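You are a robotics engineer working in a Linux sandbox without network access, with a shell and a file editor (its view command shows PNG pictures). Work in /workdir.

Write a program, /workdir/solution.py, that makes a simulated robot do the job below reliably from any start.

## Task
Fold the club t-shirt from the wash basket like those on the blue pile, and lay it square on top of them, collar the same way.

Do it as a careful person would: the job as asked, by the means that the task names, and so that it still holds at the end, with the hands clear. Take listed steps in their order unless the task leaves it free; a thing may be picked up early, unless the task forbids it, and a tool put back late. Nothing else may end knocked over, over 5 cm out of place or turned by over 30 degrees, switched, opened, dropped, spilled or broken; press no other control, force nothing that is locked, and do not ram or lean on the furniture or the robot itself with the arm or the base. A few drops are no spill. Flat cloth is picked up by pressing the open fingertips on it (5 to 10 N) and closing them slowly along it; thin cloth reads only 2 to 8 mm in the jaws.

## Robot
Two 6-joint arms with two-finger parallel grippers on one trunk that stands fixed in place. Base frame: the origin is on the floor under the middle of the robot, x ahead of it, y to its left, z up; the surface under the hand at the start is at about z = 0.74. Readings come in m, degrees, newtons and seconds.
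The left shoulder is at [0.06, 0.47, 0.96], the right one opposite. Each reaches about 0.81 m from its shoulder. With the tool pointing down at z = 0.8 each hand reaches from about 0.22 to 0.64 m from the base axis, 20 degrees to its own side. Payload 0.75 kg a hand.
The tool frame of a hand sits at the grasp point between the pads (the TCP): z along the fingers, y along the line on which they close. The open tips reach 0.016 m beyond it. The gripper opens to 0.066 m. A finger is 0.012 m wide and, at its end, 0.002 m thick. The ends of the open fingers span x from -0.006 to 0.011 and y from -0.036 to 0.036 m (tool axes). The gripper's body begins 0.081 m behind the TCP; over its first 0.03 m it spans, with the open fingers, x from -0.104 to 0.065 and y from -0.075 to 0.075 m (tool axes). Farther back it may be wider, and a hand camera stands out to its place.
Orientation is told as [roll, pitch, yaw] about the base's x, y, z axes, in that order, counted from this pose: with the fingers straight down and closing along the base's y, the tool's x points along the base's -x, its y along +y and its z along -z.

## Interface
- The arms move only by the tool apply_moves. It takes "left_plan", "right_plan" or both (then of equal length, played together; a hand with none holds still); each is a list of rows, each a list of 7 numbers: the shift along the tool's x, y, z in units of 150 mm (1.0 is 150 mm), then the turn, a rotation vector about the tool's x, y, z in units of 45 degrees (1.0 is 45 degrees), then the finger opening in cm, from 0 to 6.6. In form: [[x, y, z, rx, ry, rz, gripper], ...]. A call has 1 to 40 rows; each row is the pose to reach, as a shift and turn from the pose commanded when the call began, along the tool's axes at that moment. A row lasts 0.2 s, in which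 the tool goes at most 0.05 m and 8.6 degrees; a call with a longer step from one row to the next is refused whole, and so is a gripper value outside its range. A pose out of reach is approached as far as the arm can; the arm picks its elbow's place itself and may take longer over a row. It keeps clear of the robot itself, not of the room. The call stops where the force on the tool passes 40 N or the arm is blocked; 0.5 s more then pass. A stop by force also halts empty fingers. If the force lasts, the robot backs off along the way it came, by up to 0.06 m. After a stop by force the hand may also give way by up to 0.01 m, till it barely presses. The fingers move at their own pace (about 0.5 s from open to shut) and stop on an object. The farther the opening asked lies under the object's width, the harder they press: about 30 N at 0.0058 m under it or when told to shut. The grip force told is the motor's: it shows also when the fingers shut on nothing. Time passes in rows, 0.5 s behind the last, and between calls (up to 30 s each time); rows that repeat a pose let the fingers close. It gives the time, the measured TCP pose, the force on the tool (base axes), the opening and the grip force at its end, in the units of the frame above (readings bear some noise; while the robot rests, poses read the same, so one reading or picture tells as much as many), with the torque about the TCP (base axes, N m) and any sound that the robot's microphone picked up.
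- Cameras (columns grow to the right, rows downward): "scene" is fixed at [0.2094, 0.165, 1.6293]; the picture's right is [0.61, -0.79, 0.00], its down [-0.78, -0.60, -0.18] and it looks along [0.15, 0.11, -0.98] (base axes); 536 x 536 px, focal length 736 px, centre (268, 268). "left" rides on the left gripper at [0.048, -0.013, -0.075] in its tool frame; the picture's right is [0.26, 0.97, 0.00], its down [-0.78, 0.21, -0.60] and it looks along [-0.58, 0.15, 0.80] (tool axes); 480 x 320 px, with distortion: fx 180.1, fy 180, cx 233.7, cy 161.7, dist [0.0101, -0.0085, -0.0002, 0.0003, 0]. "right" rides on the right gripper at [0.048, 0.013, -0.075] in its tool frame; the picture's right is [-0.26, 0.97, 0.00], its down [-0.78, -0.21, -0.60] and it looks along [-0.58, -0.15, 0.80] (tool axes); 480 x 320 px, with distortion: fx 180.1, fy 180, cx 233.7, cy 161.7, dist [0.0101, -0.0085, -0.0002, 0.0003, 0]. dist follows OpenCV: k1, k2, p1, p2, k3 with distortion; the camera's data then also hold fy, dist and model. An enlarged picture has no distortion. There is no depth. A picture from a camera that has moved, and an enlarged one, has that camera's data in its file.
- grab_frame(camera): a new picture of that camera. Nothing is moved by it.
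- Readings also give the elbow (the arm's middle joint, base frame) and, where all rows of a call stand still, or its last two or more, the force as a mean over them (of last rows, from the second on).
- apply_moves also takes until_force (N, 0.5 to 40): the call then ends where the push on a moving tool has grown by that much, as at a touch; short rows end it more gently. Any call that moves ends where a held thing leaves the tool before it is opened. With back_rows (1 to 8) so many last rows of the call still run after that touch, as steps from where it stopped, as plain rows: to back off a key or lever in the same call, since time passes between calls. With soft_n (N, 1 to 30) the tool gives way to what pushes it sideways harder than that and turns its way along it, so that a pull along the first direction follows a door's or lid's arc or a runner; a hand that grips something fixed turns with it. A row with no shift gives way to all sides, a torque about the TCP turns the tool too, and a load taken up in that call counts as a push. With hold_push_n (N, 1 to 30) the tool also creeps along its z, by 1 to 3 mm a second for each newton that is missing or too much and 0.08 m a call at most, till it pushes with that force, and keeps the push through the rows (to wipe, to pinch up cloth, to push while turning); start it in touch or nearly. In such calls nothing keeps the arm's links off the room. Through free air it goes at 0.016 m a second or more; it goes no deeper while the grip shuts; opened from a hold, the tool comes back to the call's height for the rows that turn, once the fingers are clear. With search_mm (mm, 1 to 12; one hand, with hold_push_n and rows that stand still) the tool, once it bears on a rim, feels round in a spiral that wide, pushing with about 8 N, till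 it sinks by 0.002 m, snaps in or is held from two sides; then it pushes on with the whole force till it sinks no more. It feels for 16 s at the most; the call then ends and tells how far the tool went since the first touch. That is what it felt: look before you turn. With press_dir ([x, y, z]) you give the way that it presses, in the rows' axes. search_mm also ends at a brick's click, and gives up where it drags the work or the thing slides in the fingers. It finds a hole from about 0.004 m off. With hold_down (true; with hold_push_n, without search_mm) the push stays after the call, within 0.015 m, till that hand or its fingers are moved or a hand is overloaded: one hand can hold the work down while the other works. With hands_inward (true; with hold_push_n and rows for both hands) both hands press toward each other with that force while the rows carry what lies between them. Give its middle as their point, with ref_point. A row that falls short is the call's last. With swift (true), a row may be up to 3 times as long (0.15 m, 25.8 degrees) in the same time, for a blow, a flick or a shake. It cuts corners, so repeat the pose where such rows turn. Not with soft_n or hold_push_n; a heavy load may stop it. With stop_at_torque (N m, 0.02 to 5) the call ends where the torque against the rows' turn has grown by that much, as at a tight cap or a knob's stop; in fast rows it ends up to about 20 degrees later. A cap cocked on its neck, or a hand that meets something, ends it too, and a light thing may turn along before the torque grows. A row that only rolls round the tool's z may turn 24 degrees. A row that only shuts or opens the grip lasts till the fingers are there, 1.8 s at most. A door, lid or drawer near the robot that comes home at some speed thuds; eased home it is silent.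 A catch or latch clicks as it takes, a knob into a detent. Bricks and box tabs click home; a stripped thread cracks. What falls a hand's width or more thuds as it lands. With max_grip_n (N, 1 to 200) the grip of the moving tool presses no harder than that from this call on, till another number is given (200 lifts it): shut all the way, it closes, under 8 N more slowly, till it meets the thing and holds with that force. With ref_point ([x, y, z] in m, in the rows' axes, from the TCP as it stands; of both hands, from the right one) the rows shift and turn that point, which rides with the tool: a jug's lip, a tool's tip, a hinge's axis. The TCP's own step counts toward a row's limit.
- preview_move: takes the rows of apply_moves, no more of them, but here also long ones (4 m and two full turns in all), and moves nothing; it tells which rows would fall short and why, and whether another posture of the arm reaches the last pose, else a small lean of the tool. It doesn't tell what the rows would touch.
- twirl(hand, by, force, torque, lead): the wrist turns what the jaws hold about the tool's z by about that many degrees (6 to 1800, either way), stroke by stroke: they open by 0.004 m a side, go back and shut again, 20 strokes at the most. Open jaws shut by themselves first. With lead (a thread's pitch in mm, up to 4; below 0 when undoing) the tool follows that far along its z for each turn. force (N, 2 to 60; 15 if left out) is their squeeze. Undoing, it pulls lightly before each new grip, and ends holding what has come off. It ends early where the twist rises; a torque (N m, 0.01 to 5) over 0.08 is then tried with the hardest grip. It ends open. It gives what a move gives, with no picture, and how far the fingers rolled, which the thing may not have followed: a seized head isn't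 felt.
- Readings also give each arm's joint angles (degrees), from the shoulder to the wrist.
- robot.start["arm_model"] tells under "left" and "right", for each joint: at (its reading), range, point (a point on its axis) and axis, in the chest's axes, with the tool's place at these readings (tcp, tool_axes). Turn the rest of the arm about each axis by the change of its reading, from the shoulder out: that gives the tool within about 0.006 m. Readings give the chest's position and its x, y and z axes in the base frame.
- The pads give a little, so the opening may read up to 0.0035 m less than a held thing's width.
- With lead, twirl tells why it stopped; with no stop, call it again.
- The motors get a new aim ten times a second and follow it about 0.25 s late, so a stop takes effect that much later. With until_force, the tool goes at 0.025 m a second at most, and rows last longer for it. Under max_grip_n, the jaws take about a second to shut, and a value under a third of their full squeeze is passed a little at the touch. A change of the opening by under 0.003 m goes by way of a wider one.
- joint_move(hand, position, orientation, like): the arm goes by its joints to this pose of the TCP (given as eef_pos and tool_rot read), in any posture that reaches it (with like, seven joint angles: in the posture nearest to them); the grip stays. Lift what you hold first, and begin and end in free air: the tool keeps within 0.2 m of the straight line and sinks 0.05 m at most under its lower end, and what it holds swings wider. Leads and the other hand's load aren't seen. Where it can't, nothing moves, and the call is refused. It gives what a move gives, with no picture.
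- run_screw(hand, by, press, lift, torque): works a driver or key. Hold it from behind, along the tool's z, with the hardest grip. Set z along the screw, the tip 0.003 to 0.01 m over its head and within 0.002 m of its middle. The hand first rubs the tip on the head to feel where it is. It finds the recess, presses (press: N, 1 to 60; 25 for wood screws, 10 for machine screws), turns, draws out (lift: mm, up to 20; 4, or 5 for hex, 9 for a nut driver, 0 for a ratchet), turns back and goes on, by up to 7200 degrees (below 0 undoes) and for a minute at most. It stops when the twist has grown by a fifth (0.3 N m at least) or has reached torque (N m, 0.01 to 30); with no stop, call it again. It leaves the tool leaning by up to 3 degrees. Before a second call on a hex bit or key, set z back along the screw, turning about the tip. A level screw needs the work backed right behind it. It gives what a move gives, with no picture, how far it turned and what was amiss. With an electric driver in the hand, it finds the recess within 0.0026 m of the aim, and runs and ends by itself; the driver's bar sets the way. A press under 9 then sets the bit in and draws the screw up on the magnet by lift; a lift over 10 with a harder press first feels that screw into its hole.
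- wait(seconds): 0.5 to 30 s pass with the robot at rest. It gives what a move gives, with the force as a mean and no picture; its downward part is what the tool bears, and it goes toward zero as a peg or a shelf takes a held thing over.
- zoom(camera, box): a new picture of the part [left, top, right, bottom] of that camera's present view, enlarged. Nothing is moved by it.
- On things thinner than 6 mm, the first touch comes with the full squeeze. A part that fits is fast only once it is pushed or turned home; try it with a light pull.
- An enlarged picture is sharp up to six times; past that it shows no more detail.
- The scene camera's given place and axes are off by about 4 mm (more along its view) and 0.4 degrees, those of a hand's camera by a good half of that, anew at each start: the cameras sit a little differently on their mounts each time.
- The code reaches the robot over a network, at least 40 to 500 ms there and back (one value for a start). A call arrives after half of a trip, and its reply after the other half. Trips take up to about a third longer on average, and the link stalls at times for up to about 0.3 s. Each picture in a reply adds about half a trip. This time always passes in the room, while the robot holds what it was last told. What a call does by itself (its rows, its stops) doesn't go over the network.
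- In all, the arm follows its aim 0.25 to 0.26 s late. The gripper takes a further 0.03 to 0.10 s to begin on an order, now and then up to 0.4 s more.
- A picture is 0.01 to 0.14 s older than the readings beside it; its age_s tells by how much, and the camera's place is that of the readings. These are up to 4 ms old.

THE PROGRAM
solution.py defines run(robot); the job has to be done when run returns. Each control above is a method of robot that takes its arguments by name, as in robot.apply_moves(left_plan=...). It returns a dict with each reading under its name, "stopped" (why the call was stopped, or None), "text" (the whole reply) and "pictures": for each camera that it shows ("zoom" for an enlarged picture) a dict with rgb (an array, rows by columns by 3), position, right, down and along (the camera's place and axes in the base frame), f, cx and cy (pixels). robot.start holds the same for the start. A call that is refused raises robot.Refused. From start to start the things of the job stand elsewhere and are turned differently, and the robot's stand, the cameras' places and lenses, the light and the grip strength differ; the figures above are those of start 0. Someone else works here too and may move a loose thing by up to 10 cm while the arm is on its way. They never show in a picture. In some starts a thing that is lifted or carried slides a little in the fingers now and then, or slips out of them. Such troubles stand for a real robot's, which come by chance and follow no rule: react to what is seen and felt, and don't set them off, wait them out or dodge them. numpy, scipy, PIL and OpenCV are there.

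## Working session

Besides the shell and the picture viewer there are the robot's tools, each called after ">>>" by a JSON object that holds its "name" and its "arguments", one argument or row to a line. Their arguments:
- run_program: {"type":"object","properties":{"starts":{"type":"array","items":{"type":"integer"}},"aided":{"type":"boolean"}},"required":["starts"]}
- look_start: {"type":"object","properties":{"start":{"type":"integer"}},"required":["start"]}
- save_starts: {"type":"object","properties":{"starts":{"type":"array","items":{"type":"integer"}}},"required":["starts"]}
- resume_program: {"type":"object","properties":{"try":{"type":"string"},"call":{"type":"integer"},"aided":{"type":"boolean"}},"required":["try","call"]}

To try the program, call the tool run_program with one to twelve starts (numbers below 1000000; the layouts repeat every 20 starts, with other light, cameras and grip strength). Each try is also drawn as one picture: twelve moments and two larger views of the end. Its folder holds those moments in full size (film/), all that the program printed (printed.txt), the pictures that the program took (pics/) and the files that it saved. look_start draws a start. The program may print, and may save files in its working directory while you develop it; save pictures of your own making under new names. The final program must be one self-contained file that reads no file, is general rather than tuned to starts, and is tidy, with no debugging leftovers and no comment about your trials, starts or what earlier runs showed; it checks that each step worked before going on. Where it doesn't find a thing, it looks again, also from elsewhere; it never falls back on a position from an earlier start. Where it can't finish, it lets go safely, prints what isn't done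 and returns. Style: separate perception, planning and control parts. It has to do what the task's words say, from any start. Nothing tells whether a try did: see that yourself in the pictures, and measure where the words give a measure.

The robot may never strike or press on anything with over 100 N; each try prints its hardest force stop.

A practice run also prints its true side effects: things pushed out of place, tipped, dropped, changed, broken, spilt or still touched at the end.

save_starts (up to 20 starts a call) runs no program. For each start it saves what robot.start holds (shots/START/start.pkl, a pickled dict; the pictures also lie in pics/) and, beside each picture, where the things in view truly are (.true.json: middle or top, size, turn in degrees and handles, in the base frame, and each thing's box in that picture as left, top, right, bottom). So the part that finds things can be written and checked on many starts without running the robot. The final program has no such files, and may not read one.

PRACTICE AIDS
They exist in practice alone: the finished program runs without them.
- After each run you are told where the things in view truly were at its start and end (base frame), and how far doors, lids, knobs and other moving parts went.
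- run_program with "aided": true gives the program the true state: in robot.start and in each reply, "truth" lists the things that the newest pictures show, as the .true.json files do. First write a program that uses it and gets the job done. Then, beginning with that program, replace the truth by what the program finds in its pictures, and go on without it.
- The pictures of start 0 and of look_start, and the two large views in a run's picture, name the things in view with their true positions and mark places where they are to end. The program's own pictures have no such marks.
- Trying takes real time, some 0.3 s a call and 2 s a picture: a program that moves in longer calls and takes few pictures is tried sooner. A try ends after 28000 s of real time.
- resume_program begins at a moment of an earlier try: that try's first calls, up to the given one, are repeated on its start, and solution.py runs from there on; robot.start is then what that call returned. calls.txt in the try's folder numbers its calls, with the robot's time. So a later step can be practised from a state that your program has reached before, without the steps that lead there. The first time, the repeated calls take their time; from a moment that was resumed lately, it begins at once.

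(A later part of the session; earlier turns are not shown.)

```bash
cd /workdir; cat src/c_planning.py
```

```text
# =============================================================================
# Planning
# =============================================================================

OPEN, SHUT = 6.6, 0.0


class OutOfReach(Setback):
    pass


class Pose(NamedTuple):
    """Place, axes and finger opening (cm) of a hand; as a goal, None keeps a value."""
    p: np.ndarray = None
    axes: np.ndarray = None
    opening: float = None


class Grip(NamedTuple):
    """Where and how to pinch: the fingers close square to `yaw`, give or take `slack`.

    They press with `force` on cloth that lies `height` over the table, and should gather `bulk`.
    """
    xy: np.ndarray
    yaw: float
    opening: float = 3.6
    slack: int = 40
    tilt: float = 0.0
    force: float = 6.0
    height: float = 0.0
    bulk: float = 0.001


class Move(NamedTuple):
    """A way to open the shirt further or to fold it: its kind, and the grips from left to right."""
    name: str
    grips: tuple
    way: int = -1


class Kinematics:
    """What one arm can reach."""

    UPPER_ARM, FOREARM, HAND, ELBOW_OFFSET = 0.3059, 0.300, 0.1997, 11.25
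    RANGE = np.array([[-175, 175], [-104, 70], [20, 178], [-120, 120], [8, 126], [-175, 175]])
    BODY = np.array([[x, y, z] for z in (-0.08, -0.12)
                     for x, y in ((0, 0.075), (0, -0.075), (-0.104, 0), (0.08, 0.03), (0.08, -0.03))])

    def __init__(self, hand):
        self.shoulder = np.array([0.06, 0.47 if hand == 'left' else -0.47, 0.96])
        self.wall = np.inf

    def azimuth(self, p):
        return bearing(p[:2] - self.shoulder[:2])

    def radius(self, p):
        return length(p[:2] - self.shoulder[:2])

    def sag(self, p):
        """How far the hand stays under its aim while the arm rises or draws in."""
        return 0.062 * self.radius(p) - 0.008

    def pose(self, q, opening=None):
        waist = turn(UP, q[0])
        upper = waist @ turn([0, 1, 0], q[1] + self.ELBOW_OFFSET)
        fore = waist @ turn([0, 1, 0], q[1] + q[2])
        axes = fore @ turn(UP, q[3]) @ turn([0, 1, 0], q[4]) @ turn(UP, q[5])
        links = self.UPPER_ARM * upper + self.FOREARM * fore + self.HAND * axes
        return Pose(self.shoulder + links @ UP, axes, opening)

    def joints(self, p, axes):
        wrist = p - self.HAND * axes[:, 2] - self.shoulder
        span, a, b = length(wrist), self.UPPER_ARM, self.FOREARM
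        if not 0.1 < span < a + b - 0.002:
            return None
        pitch = bearing([wrist[2], length(wrist[:2])])
        upper = pitch - np.degrees(np.arccos((a * a + span ** 2 - b * b) / (2 * a * span)))
        fore = pitch + np.degrees(np.arccos((b * b + span ** 2 - a * a) / (2 * b * span)))
        m = (turn(UP, bearing(wrist)) @ turn([0, 1, 0], fore)).T @ axes
        upper -= self.ELBOW_OFFSET
        return np.array([bearing(wrist), upper, fore - upper, bearing(m[:2, 2]),
                         bearing([m[2, 2], length(m[:2, 2])]), bearing([-m[2, 0], m[2, 1]])])

    def allows(self, p, axes, spare=3):
        q = self.joints(p, axes)
        return q is not None and np.all(q > self.RANGE[:, 0] + spare * np.array([1, 1, 2, 3, 2, 1])) \
            and np.all(q < self.RANGE[:, 1] - spare * np.array([1, 1, 1, 3, 1, 1]))

    def clear(self, p, axes):
        """Whether the gripper's body keeps off the robot's stand and the wall."""
        x, _, z = (p + self.BODY @ axes.T).T
        return not np.any((x < 0.19) & (z < TABLE_Z + 0.12)) and max(x.max(), p[0]) < self.wall

    def lean(self, p, axes):
        """These axes, leant no more than it takes to reach the point."""
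        if self.allows(p, axes):
            return axes
        azimuth = self.azimuth(p)
        tilts = [t for t in range(-40, 150, 3) if self.allows(p, pointing(azimuth, t))]
        if tilts:
            pivot = np.cross(axes[:, 2], pointing(azimuth, np.median(tilts))[:, 2])
            for degrees in range(130):
                if self.allows(p, turn(pivot, degrees) @ axes):
                    return turn(pivot, degrees) @ axes
        raise OutOfReach(f'{p.round(2)} is out of reach')

    def _first_usable(self, p, angles):
        for axes in (pointing(*option) for option in angles):
            if self.allows(p, axes, 6) and self.allows(p + 0.05 * UP, axes, 5) and self.clear(p, axes):
                return axes
        raise OutOfReach(f'{p.round(2)} is out of reach')

    def level(self, p, yaw, slack=0, tilt=0.0):
        """Axes whose closing line is level, as near to the yaw and tilt as the reach allows."""
        options = [(yaw + d, t) for d in range(-slack, slack + 1, 5) for t in range(-42, 43, 2)]
        return self._first_usable(p, sorted(options, key=lambda o: 2 * (o[0] - yaw) ** 2 + (o[1] - tilt) ** 2))

    def upright(self, p, yaw):
        """Axes of that yaw whose fingers lean as little as the reach allows."""
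        options = [(yaw, tilt, roll) for tilt in range(-42, 43, 2) for roll in range(-16, 17, 4)]
        return self._first_usable(p, sorted(options, key=lambda o: o[1] ** 2 + 2 * o[2] ** 2))

    def outward(self, xy, yaw):
        """Of the two yaws with the same closing line, the one that faces away from the shoulder."""
        return self.azimuth(xy) + wrap(yaw - self.azimuth(xy), 180)

    def grip_axes(self, grip):
        return self.level(at(grip.xy, 0.016), grip.yaw, grip.slack, grip.tilt)

    def line(self, start, goal, count):
        """So many poses along the straight line to the goal."""
        p, axes, opening = (old if new is None else new for old, new in zip(start, goal))
        swing = Rotation.from_matrix(start.axes.T @ self.lean(p, axes)).as_rotvec()
        poses = []
        for share in np.arange(1, count + 1) / count:
            point = start.p + share * (p - start.p)
            turned = start.axes @ cv2.Rodrigues(share * swing)[0]
            poses.append(Pose(point, self.lean(point, turned), opening))
        return poses

    def sweep(self, start, goal, step, degrees):
        """Poses along an even motion of the joints to the goal."""
        first, last = self.joints(start.p, self.lean(*start[:2])), self.joints(*goal[:2])
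        opening = start.opening if goal.opening is None else goal.opening
        for count in range(1, 80):
            poses = [self.pose(q, opening) for q in np.linspace(first, last, count + 1)[1:]]
            if coarseness([start] + poses, step, degrees) <= 1:
                return poses
        raise OutOfReach('no smooth way leads there')

    def flight(self, start, goal, draw_in_first, reach_out_last):
        """Poses for a swift way to the goal that is drawn in wherever it would get low or near a wall."""
        def drawn_in(pose):
            q = self.joints(pose.p, self.lean(*pose[:2]))
            return self.pose((q[0], -5, 85, 0, 95, q[5]), goal.opening)

        goal = goal._replace(axes=self.lean(goal.p, goal.axes))
        poses = [start]
        for stop in [drawn_in(start)] * int(draw_in_first) + [drawn_in(goal)] * int(reach_out_last) + [goal]:
            leg = self.sweep(poses[-1], stop, 0.10, 18)
            floor = min(poses[-1].p[2], stop.p[2], TABLE_Z + 0.16) - 0.015
            if any(pose.p[2] < floor or not self.clear(*pose[:2]) for pose in leg[:-1]):
                via = drawn_in(leg[len(leg) // 2])
                leg = self.sweep(poses[-1], via, 0.10, 18) + self.sweep(via, stop, 0.10, 18)
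            poses += leg
        return poses[1:]


def coarseness(poses, step, degrees):
    return max(max(length(b.p - a.p) / step, angle_between(a.axes, b.axes) / degrees)
               for a, b in zip(poses, poses[1:]))


def tip_drop(axes, opening):
    """How far the lowest point of the fingertips lies under the grasp point."""
    tips = [[x, y * opening / 200, 0.016] for x in (-0.006, 0.006) for y in (-1, 1)]
    return -np.min(tips @ axes[2])


REST = {'left': Pose(at((0.25, 0.60), 0.33), pointing(30), 3.6),
        'right': Pose(at((0.30, -0.45), 0.36), pointing(0), OPEN)}
BETWEEN_HANDS = (0.4, -0.03)
OVERVIEW_JOINTS = (76, -19, 32, 0, 106, 142)


def lookout_joints(kinematics, xy):
    """Joints that hold the right camera high, seeing across the table between open fingers."""
    return np.clip(kinematics.azimuth(np.array([0.5, xy[1]])) + 13, -35, 55), -14, 32, 0, 97, 163


def both(left_xy, toward, span, left_height, right_height=None, roll=0.0):
    """Poses of two hands that hold cloth between them, `toward` leading from left to right."""
    right_height = left_height if right_height is None else right_height
    right_xy = left_xy + np.sqrt(span ** 2 - (right_height - left_height) ** 2) * heading(toward)
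    return (Pose(at(left_xy, left_height), pointing(toward, 15, roll)),
            Pose(at(right_xy, right_height), pointing(toward + 180, 15, -roll)))


def shifted(path, shifts):
    """A path for both hands, with each hand's poses shifted."""
    return [[pose._replace(p=pose.p + shift) for pose, shift in zip(pair, shifts)] for pair in path]


def flaws(folded, pile):
    """What is amiss with a folded shirt, each as a share of what can be let pass."""
    if folded.emblem is None:
        return {'emblem not on top': np.inf}
    along, aside = np.abs(folded.emblem.xy - EMBLEM)
    found = {'wrong width': abs(folded.wide - pile.wide) / 0.017,
             'collar off the middle': aside / 0.016,
             'collar off the end': along / 0.02,
             'askew': abs(folded.emblem.yaw) / 7,
             'wrinkled': folded.wrinkled / 2e-4,
             'sticking out': folded.bulge / 0.013}
    if folded.long > Planner.SHORTEST_STRIP:
        found['wrong length'] = abs(folded.long - SHIRT_LENGTH) / 0.035
    else:
        long = pile.long + (X['extra'] if folded.thickness == PACKET else 0.004)
        found.update({'wrong length': abs(folded.long - long) / 0.018, 'not square': folded.dent / 0.016})
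    return found


class Planner:
    """Chooses grips and paths from what has been seen; it moves nothing."""

    DRAG_BEARING, LAY_BEARING, STRIP_BEARING = 100, -77, -103
    SHORTEST_STRIP, LONGEST_PUSH, HANDOVER_Y = 0.31, 0.29, -0.2
    THICK_END = np.array([-0.062, 0.0])
    BASKET_WALL = (-BASKET_SIZE[0] / 2 + 0.002, 0.0)

    def __init__(self, left, right, table):
        self.left, self.right, self.table = left, right, table
        left.wall = right.wall = table.near + 0.59
        self.work_y = min(table.left - 0.03, 0.12)
        self.parking = Place(np.array([table.near + 0.465, -0.65]), 0.0)
        self.meeting = Place(np.array([max(table.near + 0.135, 0.35), -0.05]), 0.0)

    def pinchable(self, kinematics, grip):
        """The grip, drawn in a little if it is too near the table's edge; None if it can't be made."""
        xy = np.array([max(grip.xy[0], self.table.near + 0.018), min(grip.xy[1], self.table.left - 0.018)])
        try:
            kinematics.grip_axes(grip._replace(xy=xy))
        except OutOfReach:
            return None
        return grip._replace(xy=xy) if length(xy - grip.xy) < 0.035 else None

    def basket_route(self, basket, goal):
        """The hand that takes the basket's near wall next, and the places it slides it through."""
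        handover = Place(np.array([0.46, 0.0]), 0.0)
        is_left, goes_left = (p.to_table(self.BASKET_WALL)[1] > 0.055 for p in (basket, goal))
        if is_left or goes_left and length(basket.xy - handover.xy) < 0.08:
            return 'left', [goal if goes_left else handover]
        end = handover if goes_left else goal
        lane = [Place(np.array([self.parking.xy[0] - nearer, y]), 0.0) for nearer, y in ((0.09, -0.1), (0.0, -0.265))
                if (basket.xy[1] - y) * (end.xy[1] - y) < -nearer / 3]
        return 'right', sorted(lane, key=lambda place: abs(place.xy[1] - basket.xy[1])) + [end]

    def grip_pair(self, left_xy, right_xy, opening=3.6, slack=70):
        if left_xy is None or right_xy is None:
            return None
        toward = bearing(right_xy - left_xy)
        grips = (self.pinchable(self.left, Grip(left_xy, toward, opening, slack)),
                 self.pinchable(self.right, Grip(right_xy, toward + 180, opening, slack)))
        return grips if -170 < toward < -10 and all(grips) else None

    def spreading_moves(self, lie, drawn_out, smoothings):
        """The moves that can be made on the shirt as it lies, the most promising first.

        The more often it was laid out anew to smooth it, the less smooth it has to be for the fold.
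        """
        cloth = lie.cloth
        flatness = lie.score + 5 * cloth.area
        sides = [] if flatness < 0.8 or cloth.area < 0.06 else \
            sorted((1, -1), key=lambda side: -(lie.sleeve(side) + lie.flank(side) - lie.folded(side)))
        moves = [Move('fold', self.fold_grips(lie))] if flatness > 1.655 - 0.04 * smoothings else []
        moves += [Move('side', self.grip_pair(lie.hem_corner(side), lie.free_shoulder(side)),
                       side if lie.face_up else -side) for side in sides]
        moves += [Move('ends', self.grip_pair(lie.hem_corner(side), lie.cuff_across(side))) for side in sides]
        if drawn_out:
            first = cloth.tip(heading(self.DRAG_BEARING))
            last = cloth.edge.points[length(cloth.edge.points - first).argmax()]
            if length(last - first) > 0.39:
                moves.append(Move('ends', self.grip_pair(cloth.behind(first), cloth.behind(last))))
        trailing = 35 if drawn_out is False else self.DRAG_BEARING + 180
        points = [lie.hem_corner(side) for side in sides]
        points += [cloth.behind(tip) for tip in cloth.corners(heading(trailing))]
        for xy in (xy for xy in points if xy is not None):
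            grip = Grip(xy, self.right.outward(xy, bearing(cloth.inward(xy))), 3.6, slack=60)
            moves.append(Move('drag', (self.pinchable(self.right, grip),)))
        return [move for move in moves if move.grips and all(move.grips)]

    def drag_path(self, hanging, pile):
        """From where that much cloth hangs free, down a slope that draws it out on the table."""
        end = np.array([self.table.near + 0.12, min(self.table.left - 0.06, 0.11)])
        starts = np.array([(0.64, -0.39),
                           (self.table.near + 0.2, max(pile.place.xy[1] + 0.21, -0.6))])
        start = starts[length(starts - end).argmax()]
        end = start + min(length(end - start), hanging / 0.62) * unit(end - start)
        top, bottom = at(start, hanging + 0.08), at(end, 0.03)
        return [Pose(top, self.right.lean(top, pointing(self.right.azimuth(top)))), Pose(top - 0.06 * UP),
                Pose(bottom, self.right.lean(bottom, pointing(bearing(end - start))))]

    def lay_path(self, move, span):
        """Lift the cloth until it hangs free, then lay it out away from the robot or toward it."""
        y, sideways = self.work_y - 0.03, 0.0
        if move.name == 'side':
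            span, hanging, last = np.clip(0.371, span + 0.012, span + 0.03), np.array([0.31, 0.38]), -93
        else:
            span, hanging, last = span + 0.012, np.array([0.31, 0.31]), -75
            y, sideways = min(y, 0.06), 0.05
        if move.way > 0:
            (start, first), (end, last) = (0.22, -90), (0.56, -73)
        else:
            farthest = min(self.table.near + 0.54, 0.73)
            start, first = 0.61, bearing([farthest - 0.61, -span])
            end = max(self.table.near + 0.035, 0.24)
        return [both(np.array([0.41, y]), -80, span, 0.25),
                both(np.array([start + 0.06 * move.way, y + sideways]), first, span, *hanging + 0.07),
                both(np.array([start, y + sideways]), first, span, *hanging + 0.025),
                both(np.array([end, y]), last, span, 0.03)]

    def fold_grips(self, lie):
        """The ends of the near fold line, if the shirt lies front up and flat enough to fold."""
        flat = lie.face_up and lie.spill < 0.05 and lie.folded(-1) < 0.3 and lie.sleeve(-1) > 0.4 \
            and min(lie.collar(), lie.shoulder(-1), lie.flank(-1), lie.hem(-1)) > 0.5
        if not flat:
            return None
        return self.grip_pair(lie.bottom(-1).to_table([HEM_X + 0.018, -0.082]),
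                              lie.top.to_table([-0.035, -0.085]), 4.0, slack=15)

    def thirds_path(self, span):
        """Lay the far third down going out, then the middle over it and the near third coming back."""
        end = Place(np.array([0.35, 0.04]), self.STRIP_BEARING)
        stops = [((0.018, -0.025), 0.38, 0.395, 0), ((0.018, -0.015), 0.294, 0.338, 0),
                 ((0.008, 0.265), 0.183, 0.199, 0), ((0.005, 0.185), 0.146, 0.162, 5),
                 ((0.003, 0.10), 0.089, 0.103, 10), ((0.0, 0.0), 0.032, 0.035, 10)]
        return [both(np.array([0.38, 0.02]), self.LAY_BEARING, span, 0.2)] + \
            [both(end.to_table(xy), end.yaw, span, *rest) for xy, *rest in stops]

    def half_fold(self, strip, pile):
        """Grips and path that raise the middle of the strip and draw it over the hem half, which doubles under it.

        The lift is low, since the sides come open where they hang.
        """
        line, half = strip.neck.shifted(0.007 - X['extra'] - pile.long), strip.wide / 2 - 0.019
        stops = X['stops']

        def pose(kinematics, y, tilt, x, height, rising):
            xy = line.to_table([x, y])
            return Pose(at(xy, height + rising * kinematics.sag(xy)), pointing(line.yaw + 90, tilt))

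        grips = [Grip(line.to_table([0, y]), line.yaw + 90, 5.0, 60, tilt) for y, tilt in ((-half, 25), (half, -20))]
        return grips, [(pose(self.left, -half, 35, *stop), pose(self.right, half, -20, *stop)) for stop in stops]

    def staging_route(self, packet, pile):
        """The places through which the folded shirt is slid to where it waits for the pile."""
        start, goal = packet.place, self.meeting.shifted((pile.long + packet.long) / 2 + 0.05)
        turning = np.array([0.47, -0.08])
        return [start, Place(turning, (start.yaw + goal.yaw) / 2), Place(turning + [0.05, 0], goal.yaw), goal]

    def lining_route(self, packet, pile, slack):
        """The places through which the folded shirt is slid in line with the pile; none if it is there."""
        goal = pile.place.shifted((pile.long + packet.long) / 2 + 0.04)
        ahead, aside = np.abs(goal.to_own(packet.place.xy))
        grips = map(self.pinchable, (self.left, self.right), self.stack_grips(packet))
        if max(ahead / 0.03, aside / 0.025, abs(packet.place.yaw - goal.yaw) / 6) < slack and all(grips):
            return []
        return [packet.place, goal]

    def meeting_place(self, packet):
        """Where the pile lies in line with the waiting shirt."""
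        yaw = np.clip(packet.place.yaw, -5, 5)
        y = packet.place.xy[1] - 0.28 * heading(yaw)[1]
        return Place(np.array([self.meeting.xy[0], np.clip(y, -0.07, 0.0)]), yaw)

    def push_route(self, start, goal):
        """The hand that pushes the pile next on its way to the goal, and the places it pushes it through.

        The pile only goes sideways, so it is steered by its yaw.
        """
        ahead, aside = start.xy - goal.xy
        hand, travel = 'right', -aside / np.ceil(abs(aside) / self.LONGEST_PUSH)
        if aside > 0 and start.xy[1] > self.HANDOVER_Y + 0.04:
            hand, travel = 'left', max(goal.xy[1], self.HANDOVER_Y) - start.xy[1]
        course = np.clip(np.degrees(1.3 * ahead / travel), -12, 12)
        count = int(abs(travel) / 0.055) + 2
        route = [start]
        for yaw in [course] * (count - 1) + [goal.yaw]:
            last = route[-1]
            yaw = last.yaw + np.clip(yaw - last.yaw, -9, 9)
            route.append(Place(Place(last.xy, (last.yaw + yaw) / 2).to_table([0, travel / count]), yaw))
        return hand, route

    def push_path(self, kinematics, route, wide, veer):
        """Poses of an open hand at the side of the pile, from just before it to just clear of it.

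        Where there is room the tips lead, so that the tapering fingers push only the lowest shirt.
        """
        way = np.sign(route[-1].xy[1] - route[0].xy[1])
        poses = []
        for place in [route[0].shifted(0, -0.032 * way), *route, route[-1].shifted(0, -0.025 * way)]:
            p, yaw = at(place.to_table([0, -way * (wide / 2 + 0.002)]), 0.025), place.yaw + 90 * way - veer
            if p[1] < self.table.right + 0.2 and kinematics.radius(p) > 0.6:
                axes = kinematics.upright(p, yaw)
            else:
                axes = kinematics.level(p, yaw, tilt=np.clip(250 * (p[1] - self.table.right - 0.12), 0, 25))
            poses.append(Pose(at(p, tip_drop(axes, OPEN) + 0.007), axes, OPEN))
        return poses

    def shove_path(self, places):
        """Poses of the open right hand that take the folded shirt through the places, by its thick end."""
        places, options = [place.shifted(*self.THICK_END) for place in places], []
        for askew in (*range(-40, 41, 10), *range(140, 221, 10)):
            try:
                axes = [self.right.level(at(p.xy, 0.02), p.yaw + askew) for p in places]
            except OutOfReach:
                continue
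            rolls = [self.right.joints(at(p.xy, 0.02), a)[5] for p, a in zip(places, axes)]
            if np.abs(np.diff(rolls)).max() < 150:
                options.append((sum(1 + a[2, 2] for a in axes) + 0.003 * abs(wrap(askew, 180)), axes))
        if not options:
            raise OutOfReach('the folded shirt is out of reach')
        axes = min(options, key=lambda option: option[0])[1]
        return [Pose(at(p.xy, tip_drop(a, OPEN)), a, OPEN) for p, a in zip(places, axes)]

    @staticmethod
    def stack_grips(packet):
        """The two corners of the fold edge."""
        x, y = X['inside'] - packet.long / 2, packet.wide / 2 - X['side']
        return [Grip(packet.place.to_table([x, side * y]), packet.place.yaw - X['yaw'] * side, X['open'], 30, 28,
                     force=X['force'], bulk=0.002) for side in (1, -1)]

    def stack_path(self, packet, pile, axes):
        """Draw the folded shirt by those corners over the pile's collar and down on its other end."""
        grips = self.stack_grips(packet)
        start = pile.place.to_own((grips[0].xy + grips[1].xy) / 2)
        half = length(grips[0].xy - grips[1].xy) / 2 + 0.003
        end = X['end'] - pile.long / 2
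        H = X['h']
        stops = [(start[0] - 0.012, 0.5 * start[1], H[0], 1), (0.09, 0, H[1], 1), (0.02, 0, H[2], 1),
                 (end + 0.045, 0, H[3], 0.6), (end, 0, H[4], 0.3), (end, 0, H[5], 0.25)]
        swing = turn(UP, pile.place.yaw - packet.place.yaw)

        def pose(kinematics, side, held, x, y, height, rising):
            xy = pile.place.to_table([x, y + side * half])
            return Pose(at(xy, height + rising * kinematics.sag(xy)), swing @ held)

        return [(pose(self.left, 1, axes[0], *stop), pose(self.right, -1, axes[1], *stop)) for stop in stops]

    def retrieving_grip(self, loose, pile):
        """Where to pinch the shirt that lies on the pile, or with the part `loose` beside it."""
        cells = [] if loose is None else loose.cells[~pile.holds(loose.cells, 0.055)][::25]
        for xy in sorted(cells, key=lambda xy: length(xy - loose.centre)):
            grip = Grip(xy, self.right.azimuth(xy), 4.5)
            if self.right.radius(xy) < 0.7 and self.pinchable(self.right, grip):
                return grip
        return Grip(pile.place.xy, self.right.azimuth(pile.place.xy), 4.5, height=PILE + 0.012)

    def retrieving_path(self):
        """Lift the shirt free of the pile and heap it up out of the pile's way."""
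        return [Pose(p, self.right.lean(p, pointing(self.right.azimuth(p))))
                for p in (at((0.5, -0.12), 0.5), at((0.65, -0.16), 0.5), at((0.65, -0.16), 0.3), at((0.62, -0.18), 0.05))]
```

```bash
cd /workdir; sed -n 1,340p src/b_perception.py
```

```text
# =============================================================================
# Perception
# =============================================================================

CLOTH_BLUE = 0.125
TABLE_SIZE = (0.604, 1.2)
BASKET_SIZE = np.array([0.23, 0.25])
BASKET_HEIGHT = 0.06

# How high the top of the cloth lies: spread, folded in thirds, folded in half, the pile, and the shirt on it.
FLAT, STRIP, PACKET, PILE, STACK = 0.006, 0.012, 0.02, 0.038, 0.068

# Outlines of the two fingers in the right hand's camera, as slopes of rays, by opening in cm.
FINGER_OUTLINES = {
    3.4: np.array([
        [(-2, 0.06), (-0.69, 0.06), (-0.23, -0.19), (-0.18, -0.11), (-0.35, 1), (-2, 1)],
        [(2, -0.34), (0.76, -0.29), (0.12, -0.29), (0.13, -0.20), (0.60, 1), (2, 1)]]),
    6.6: np.array([
        [(-2, 0.42), (-0.88, 0.18), (-0.33, -0.14), (-0.28, -0.08), (-0.46, 1), (-2, 1)],
        [(2, -0.28), (0.92, -0.30), (0.31, -0.31), (0.32, -0.20), (0.98, 1), (2, 1)]]),
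}


class Table(NamedTuple):
    """Where the table's edges are."""
    near: float
    left: float

    @property
    def far(self):
        return self.near + TABLE_SIZE[0]

    @property
    def right(self):
        return self.left - TABLE_SIZE[1]


# For each edge: the axis it bounds, and which way along that axis the table lies.
TABLE_SIDES = {'near': (0, 1), 'left': (1, -1), 'far': (0, -1)}


class Patch:
    """A rectangle of the table plane in square cells; arrays over it are indexed [x, y]."""

    def __init__(self, low, high, cell):
        self.low, self.cell = np.array(low, float), cell
        ticks = [np.arange(a, b, cell) for a, b in zip(low, high)]
        self.xy = np.stack(np.meshgrid(*ticks, indexing='ij'), -1)

    @classmethod
    def around(cls, xy, radius, cell):
        return cls(xy - radius, xy + radius + cell / 2, cell)

    def sample(self, image, xy, beyond=0.0):
        index = np.moveaxis((np.atleast_2d(xy) - self.low) / self.cell, -1, 0)
        return ndimage.map_coordinates(np.asarray(image, np.float32), index, order=1, cval=beyond)

    def disc(self, radius):
        size = 2 * round(radius / self.cell) + 1
        return cv2.getStructuringElement(cv2.MORPH_ELLIPSE, (size, size))

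    def morph(self, mask, operation, radius):
        return cv2.morphologyEx(mask.astype(np.uint8), operation, self.disc(radius)) > 0

    def blur(self, image, sigma):
        return cv2.GaussianBlur(np.asarray(image, np.float32), (0, 0), sigma / self.cell)


def blueness(colour):
    return (colour[..., 2] - colour[..., 0]) / (colour[..., 2] + colour[..., 0] + 0.2)


def redness(colour):
    return (colour[..., 0] - colour[..., 1]) / (colour[..., 0] + colour[..., 1] + 0.2)


class View:
    """A picture and its camera. Colours are scaled so that the bare table is white."""

    def __init__(self, picture, hand=None, opening=None):
        self.position = np.array(picture['position'], float)
        self.axes = np.column_stack([picture[k] for k in ('right', 'down', 'along')])
        self.focal = np.array([picture['f'], picture.get('fy', picture['f'])])
        self.centre = np.array([picture['cx'], picture['cy']]) - 0.5
        self.radial = np.array(picture.get('dist', (0, 0))[:2])
        rgb = np.asarray(picture['rgb'], np.float32)
        self.free = self._past_fingers(rgb.shape[:2], hand, opening)
        plain = rgb[(self.free > 0) & (rgb[..., 2] < 1.15 * rgb[..., 0] + 5)]
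        if len(plain) < 200:
            raise Setback('a camera is covered')
        self.colour = rgb / plain[plain[:, 2] >= np.percentile(plain[:, 2], 80)].mean(0)
        self.correction = np.zeros(6)

    def correct(self, change):
        """Turn the camera by a rotation vector (the first three numbers) and shift it."""
        self.mount = self.position  #DBG
        self.correction = change
        self.axes, self.position = cv2.Rodrigues(change[:3])[0] @ self.axes, self.position + change[3:]

    def _past_fingers(self, shape, hand, opening):
        free = np.full(shape, 255, np.uint8)
        if hand is None:
            return free
        (narrow, inner), (wide, outer) = FINGER_OUTLINES.items()
        outlines = inner + (outer - inner) * (opening - narrow) / (wide - narrow)
        for outline in outlines * [1 if hand == 'right' else -1, 1]:
            cv2.fillPoly(free, [np.int32(self.centre + self.focal * outline)], 0)
        return cv2.erode(free, np.ones((round(0.11 * self.focal[0]),) * 2, np.uint8))

    def pixels(self, xy, height=0.0):
        points = np.concatenate([xy, np.full(xy.shape[:-1] + (1,), TABLE_Z + height)], -1)
        rays = (points - self.position) @ self.axes
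        slopes = rays[..., :2] / np.maximum(rays[..., 2:], 1e-3)
        square = np.minimum(np.sum(slopes ** 2, -1, keepdims=True), 3.5)
        slopes = slopes * (1 + square * (self.radial[0] + square * self.radial[1]))
        return np.clip(self.centre + self.focal * slopes, -9999, 9999).astype(np.float32)

    def top(self, patch, height=0.0):
        """The patch as seen from above at that height: its colours, and where it is in sight."""
        pixels = self.pixels(patch.xy, height)
        colour = cv2.remap(self.colour, pixels, None, cv2.INTER_LINEAR,
                           borderMode=cv2.BORDER_REPLICATE)
        return colour, cv2.remap(self.free, pixels, None, cv2.INTER_LINEAR) == 255

    def box_around(self, xy):
        """A box of the picture's own shape that holds these table points with room to spare."""
        pixels, frame = self.pixels(xy), np.array(self.free.shape[::-1])
        size = frame * min(1, np.max((np.ptp(pixels, axis=0) + 24) / frame))
        low = np.clip((pixels.min(0) + pixels.max(0) - size) / 2, 0, frame - size)
        return [int(value) for value in (*low, *(low + size))]


def edge_points(view, side, low, high):
    """Points along the table's edge on that side, sought between `low` and `high`."""
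    axis, inward = TABLE_SIDES[side]
    corners = np.array([[0.1, -1.3], [0.95, 0.6]])
    corners[:, axis] = low, high
    patch = Patch(*corners, 0.004)
    colour, seen = view.top(patch)
    seen &= blueness(colour) <= 1.5 * CLOTH_BLUE
    light = patch.blur(colour[..., 0], 0.004)
    step = inward * (np.roll(light, -2, axis) - np.roll(light, 2, axis))
    step *= patch.morph(seen, cv2.MORPH_ERODE, 0.016) & (np.roll(light, -4 * inward, axis) > 0.55)
    step, xy = np.moveaxis(step, axis, 0)[4:-4], np.moveaxis(patch.xy, axis, 0)[4:-4]
    rows, columns = np.indices(step.shape)
    lines = []
    for slope in np.arange(-0.16, 0.161, 0.008):
        sheared = rows + np.round(slope * (columns - columns.mean())).astype(int)
        votes = np.clip(step[sheared % len(step), columns], 0, 0.25).sum(1)
        lines.append((votes.max(), sheared[votes.argmax()]))
    line = max(lines, key=lambda entry: entry[0])[1]
    band = np.clip(line + np.arange(-3, 4)[:, None], 0, len(step) - 1), columns[:7]
    strength = step[band].max(0)
    weight = np.maximum(step[band] - 0.5 * strength, 0)[..., None] + 1e-9
    points = ((weight * xy[band]).sum(0) / weight.sum(0))[strength > 0.12]
    points = points[patch.sample(seen, points - 0.024 * inward * np.eye(2)[axis]) > 0.99]
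    return points if len(points) >= 18 else points[:0]


def find_table(view):
    """The near and left edges of the table in the fixed camera's view."""
    near, left = edge_points(view, 'near', 0.05, 0.45), edge_points(view, 'left', -0.2, 0.7)
    if not len(near) or not len(left):
        raise Setback("the table's edges are not in sight")
    return Table(near=np.median(near[:, 0]), left=np.median(left[:, 1]))


def register(view, table, basket, usual=None):
    """Correct a hand camera's axes and place so that the table's edges run true.

    `usual` is the turn, in the camera's own axes, that a like view called for; with it one edge will do.
    """
    edges = {}
    for side in TABLE_SIDES:
        points = edge_points(view, side, getattr(table, side) - 0.15, getattr(table, side) + 0.15)
        if side == 'far':
            points = points[length(points - basket.xy) > 0.25]
        if len(points) > 30:
            edges[side] = np.array([at(xy, 0) for xy in points]) - view.position
    expected = np.zeros(6) if usual is None else np.append(view.axes @ usual, np.zeros(3))
    trust = np.repeat([0.05 if usual is None else 0.35, 1.5], 3)

    def errors(change, side):
        rays, position = edges[side] @ cv2.Rodrigues(change[:3])[0].T, view.position + change[3:]
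        axis = TABLE_SIDES[side][0]
        return position[axis] + rays[:, axis] * (TABLE_Z - position[2]) / rays[:, 2] - getattr(table, side)

    def misfit(change):
        nearness = {side: 0.8 / length(rays) ** 2 for side, rays in edges.items()}
        return np.concatenate([trust * (change - expected)]
                              + [nearness[side] * errors(change, side) for side in edges])

    change = least_squares(misfit, expected, loss='soft_l1', f_scale=0.01).x
    edges = {side: rays for side, rays in edges.items() if np.median(np.abs(errors(change, side))) < 0.02}
    change = least_squares(misfit, change, loss='soft_l1', f_scale=0.01).x
    if len(edges) < (2 if usual is None else 1) or length(change[:3]) > 0.2 or length(change[3:]) > 0.05:
        raise Setback("the table's edges are not in sight")
    log('register', np.degrees(change[:3]).round(1), 'own', np.degrees(change[:3] @ view.axes).round(1), {s: (len(edges[s]), round(float(np.median(errors(change, s))), 3), round(float(np.std(errors(change, s))), 3)) for s in edges}, change[3:])  #DBG
    view.correct(change)


def basket_rim():
    """Points along the middle of the basket's rim, in the basket's own axes."""
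    radius = 0.028
    core = BASKET_SIZE / 2 - radius
    outer = np.array([heading(a) for a in range(0, 360, 4)])
    outer /= np.abs(outer / (core + radius)).max(1, keepdims=True)
    inner = np.clip(outer, -core, core)
    return inner + radius * unit(outer - inner)


def find_basket(view, near_xy, within=0.13):
    """The basket's place from its bright rim. Its own x points away from the robot."""
    patch = Patch.around(np.asarray(near_xy), within + 0.171, 0.003)
    colour, seen = view.top(patch, BASKET_HEIGHT)
    light = patch.blur(colour[..., 1] + colour[..., 2], 0.002) / 2
    ridge = cv2.morphologyEx(light, cv2.MORPH_TOPHAT, patch.disc(0.012))
    ridge = np.minimum(ridge / 0.1, 1) * seen * (light > 0.55) * (blueness(colour) < CLOTH_BLUE)
    ridge, rim, fits = patch.blur(ridge, 0.002), basket_rim(), []
    for yaw in range(-46, 47, 2):
        stamp = np.zeros((115, 115), np.float32)
        cells = np.round(Place(np.zeros(2), yaw).to_table(rim) / patch.cell).astype(int) + 57
        stamp[tuple(cells.T)] = 1 / len(rim)
        scores = cv2.matchTemplate(ridge, stamp, cv2.TM_CCORR)
        i, j = np.unravel_index(scores.argmax(), scores.shape)
        fits.append((scores[i, j], Place(patch.xy[i + 57, j + 57], yaw)))
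    score, place = max(fits, key=lambda fit: fit[0])
    log('basket', round(float(score), 2), place)  #DBG
    return place if score > 0.25 else None


class Outline(NamedTuple):
    """Points along the edge of a shape, with the directions that point out of it."""
    points: np.ndarray
    normals: np.ndarray

    @classmethod
    def of_polygon(cls, corners, spacing=0.008):
        """The corners go round anticlockwise."""
        ring = np.vstack([corners, corners[:1]])
        run = np.concatenate([[0], np.cumsum(length(np.diff(ring, axis=0)))])
        marks = np.linspace(0, run[-1], round(run[-1] / spacing), endpoint=False)
        points = np.column_stack([np.interp(marks, run, column) for column in ring.T])
        along = unit(np.roll(points, -1, 0) - np.roll(points, 1, 0))
        return cls(points, along[:, ::-1] * [1, -1])

    def part(self, keep):
        return Outline(self.points[keep], self.normals[keep])

    def placed(self, place):
        return Outline(place.to_table(self.points), self.normals @ place.axes)

    def mirrored(self, line, where=True):
        flip = np.reshape(where, (-1, 1))
        return Outline(np.where(flip, line.mirror(self.points), self.points),
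                       np.where(flip, Place(np.zeros(2), line.yaw).mirror(self.normals), self.normals))


# The cut of the shirt. Its own origin is the neck, and x runs from the hem to the collar.
HALF_SHIRT = np.array([
    (0.0, 0.0), (0.003, 0.03), (0.013, 0.051), (-0.002, 0.066), (-0.029, 0.135), (-0.058, 0.19),
    (-0.097, 0.244), (-0.182, 0.196), (-0.171, 0.158), (-0.37, 0.154), (-0.422, 0.159)])
SHIRT_CORNERS = np.vstack([HALF_SHIRT, HALF_SHIRT[:0:-1] * [1, -1]])
SHIRT = Outline.of_polygon(SHIRT_CORNERS)
HEM_X, HEM_Y = HALF_SHIRT[-1]
CUFF = HALF_SHIRT[6]
COLLAR_X = HALF_SHIRT[:, 0].max()
SHIRT_LENGTH = COLLAR_X - HEM_X
EMBLEM, EMBLEM_AREA = np.array([-0.098, 0.0]), 0.0022


def folded_outline(long, wide):
    """The outline of a shirt folded to that size, collar showing."""
    top, wide = HALF_SHIRT[:7], min(wide, 0.3)
    shoulder = (np.interp(wide / 2, top[:, 1], top[:, 0]), wide / 2)
    half = np.vstack([top[top[:, 1] < wide / 2], shoulder, (COLLAR_X - long, wide / 2)])
    return Outline.of_polygon(np.vstack([half, half[:0:-1] * [1, -1]]))


class Cover:
    """Where cloth, bare table and the red of the emblem show on a patch.

    For a thing of some thickness the cloth is its footprint.
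    """

    def __init__(self, view, patch, thickness):
        self.patch, self.thickness = patch, thickness
        self.cloth = np.ones(patch.xy.shape[:2], bool)
        self.bare = ~self.cloth
        for height in (0.004, thickness):
            colour, self.seen = view.top(patch, height)
            self.dye = np.clip(blueness(colour) / (2 * CLOTH_BLUE), 0, 1)
            self.red = patch.morph(self.seen & (redness(colour) > 0.25), cv2.MORPH_OPEN, 0.003)
            dyed = patch.morph(self.seen & (self.dye > 0.5), cv2.MORPH_OPEN, 0.003) | self.red
            printed = patch.morph(self.red, cv2.MORPH_DILATE, 0.04)
            dyed |= printed & patch.morph(dyed, cv2.MORPH_CLOSE, 0.03)
            dyed = ndimage.binary_fill_holes(dyed)
            self.dark = patch.morph(~dyed & (colour[..., 0] < 0.3), cv2.MORPH_OPEN, 0.006)
            self.cloth &= dyed
            self.bare |= self.seen & ~dyed
        self.shade = colour[..., 2]

    def furrows(self):
        """Where plain cloth shows the narrow shadow of a wrinkle."""
        plain = self.patch.morph(self.cloth & (self.dye > 0.95), cv2.MORPH_ERODE, 0.006)
        light = self.patch.blur(self.shade, 0.002)
        around = cv2.morphologyEx(light * plain, cv2.MORPH_CLOSE, self.patch.disc(0.012))
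        return plain & (light < 0.86 * around)


class Edge:
    """The seen edge of a piece of cloth, onto which outlines can be fitted."""

    def __init__(self, points, normals):
        self.points, self.normals = points, normals
        self._tree = cKDTree(np.hstack([points, 0.02 * normals]))

    def gaps(self, outline):
        """How far each point of the outline is from a like-facing bit of edge, and from which."""
        return self._tree.query(np.hstack([outline.points, 0.02 * outline.normals]))

    def agreement(self, outline, tolerance=0.01):
        return np.exp(-0.5 * (self.gaps(outline)[0] / tolerance) ** 2)

    def snap(self, outline, place, reaches=(0.025, 0.02, 0.015, 0.012, 0.012, 0.012)):
        """The place near the given one at which the outline lies best on the edge."""
        for reach in reaches:
            placed = outline.placed(place)
            gaps, nearest = self.gaps(placed)
            weight = 1 / (1 + (gaps / reach) ** 2) ** 2
            points, normals = placed.points, self.normals[nearest]
            pivot = weight @ points / weight.sum()
            swing = np.sum((points - pivot) * normals[:, ::-1] * [1, -1], 1)
            design = np.column_stack([normals, swing / 0.1])
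            errors = np.sum((self.points[nearest] - points) * normals, 1)
            step = np.linalg.solve(design.T * weight @ design + 0.2 * np.eye(3),
                                   design.T * weight @ errors)
            motion = Place(pivot + step[:2], np.degrees(step[2] / 0.1))
            place = Place(motion.to_table(place.xy - pivot), wrap(place.yaw + motion.yaw))
        return place
```

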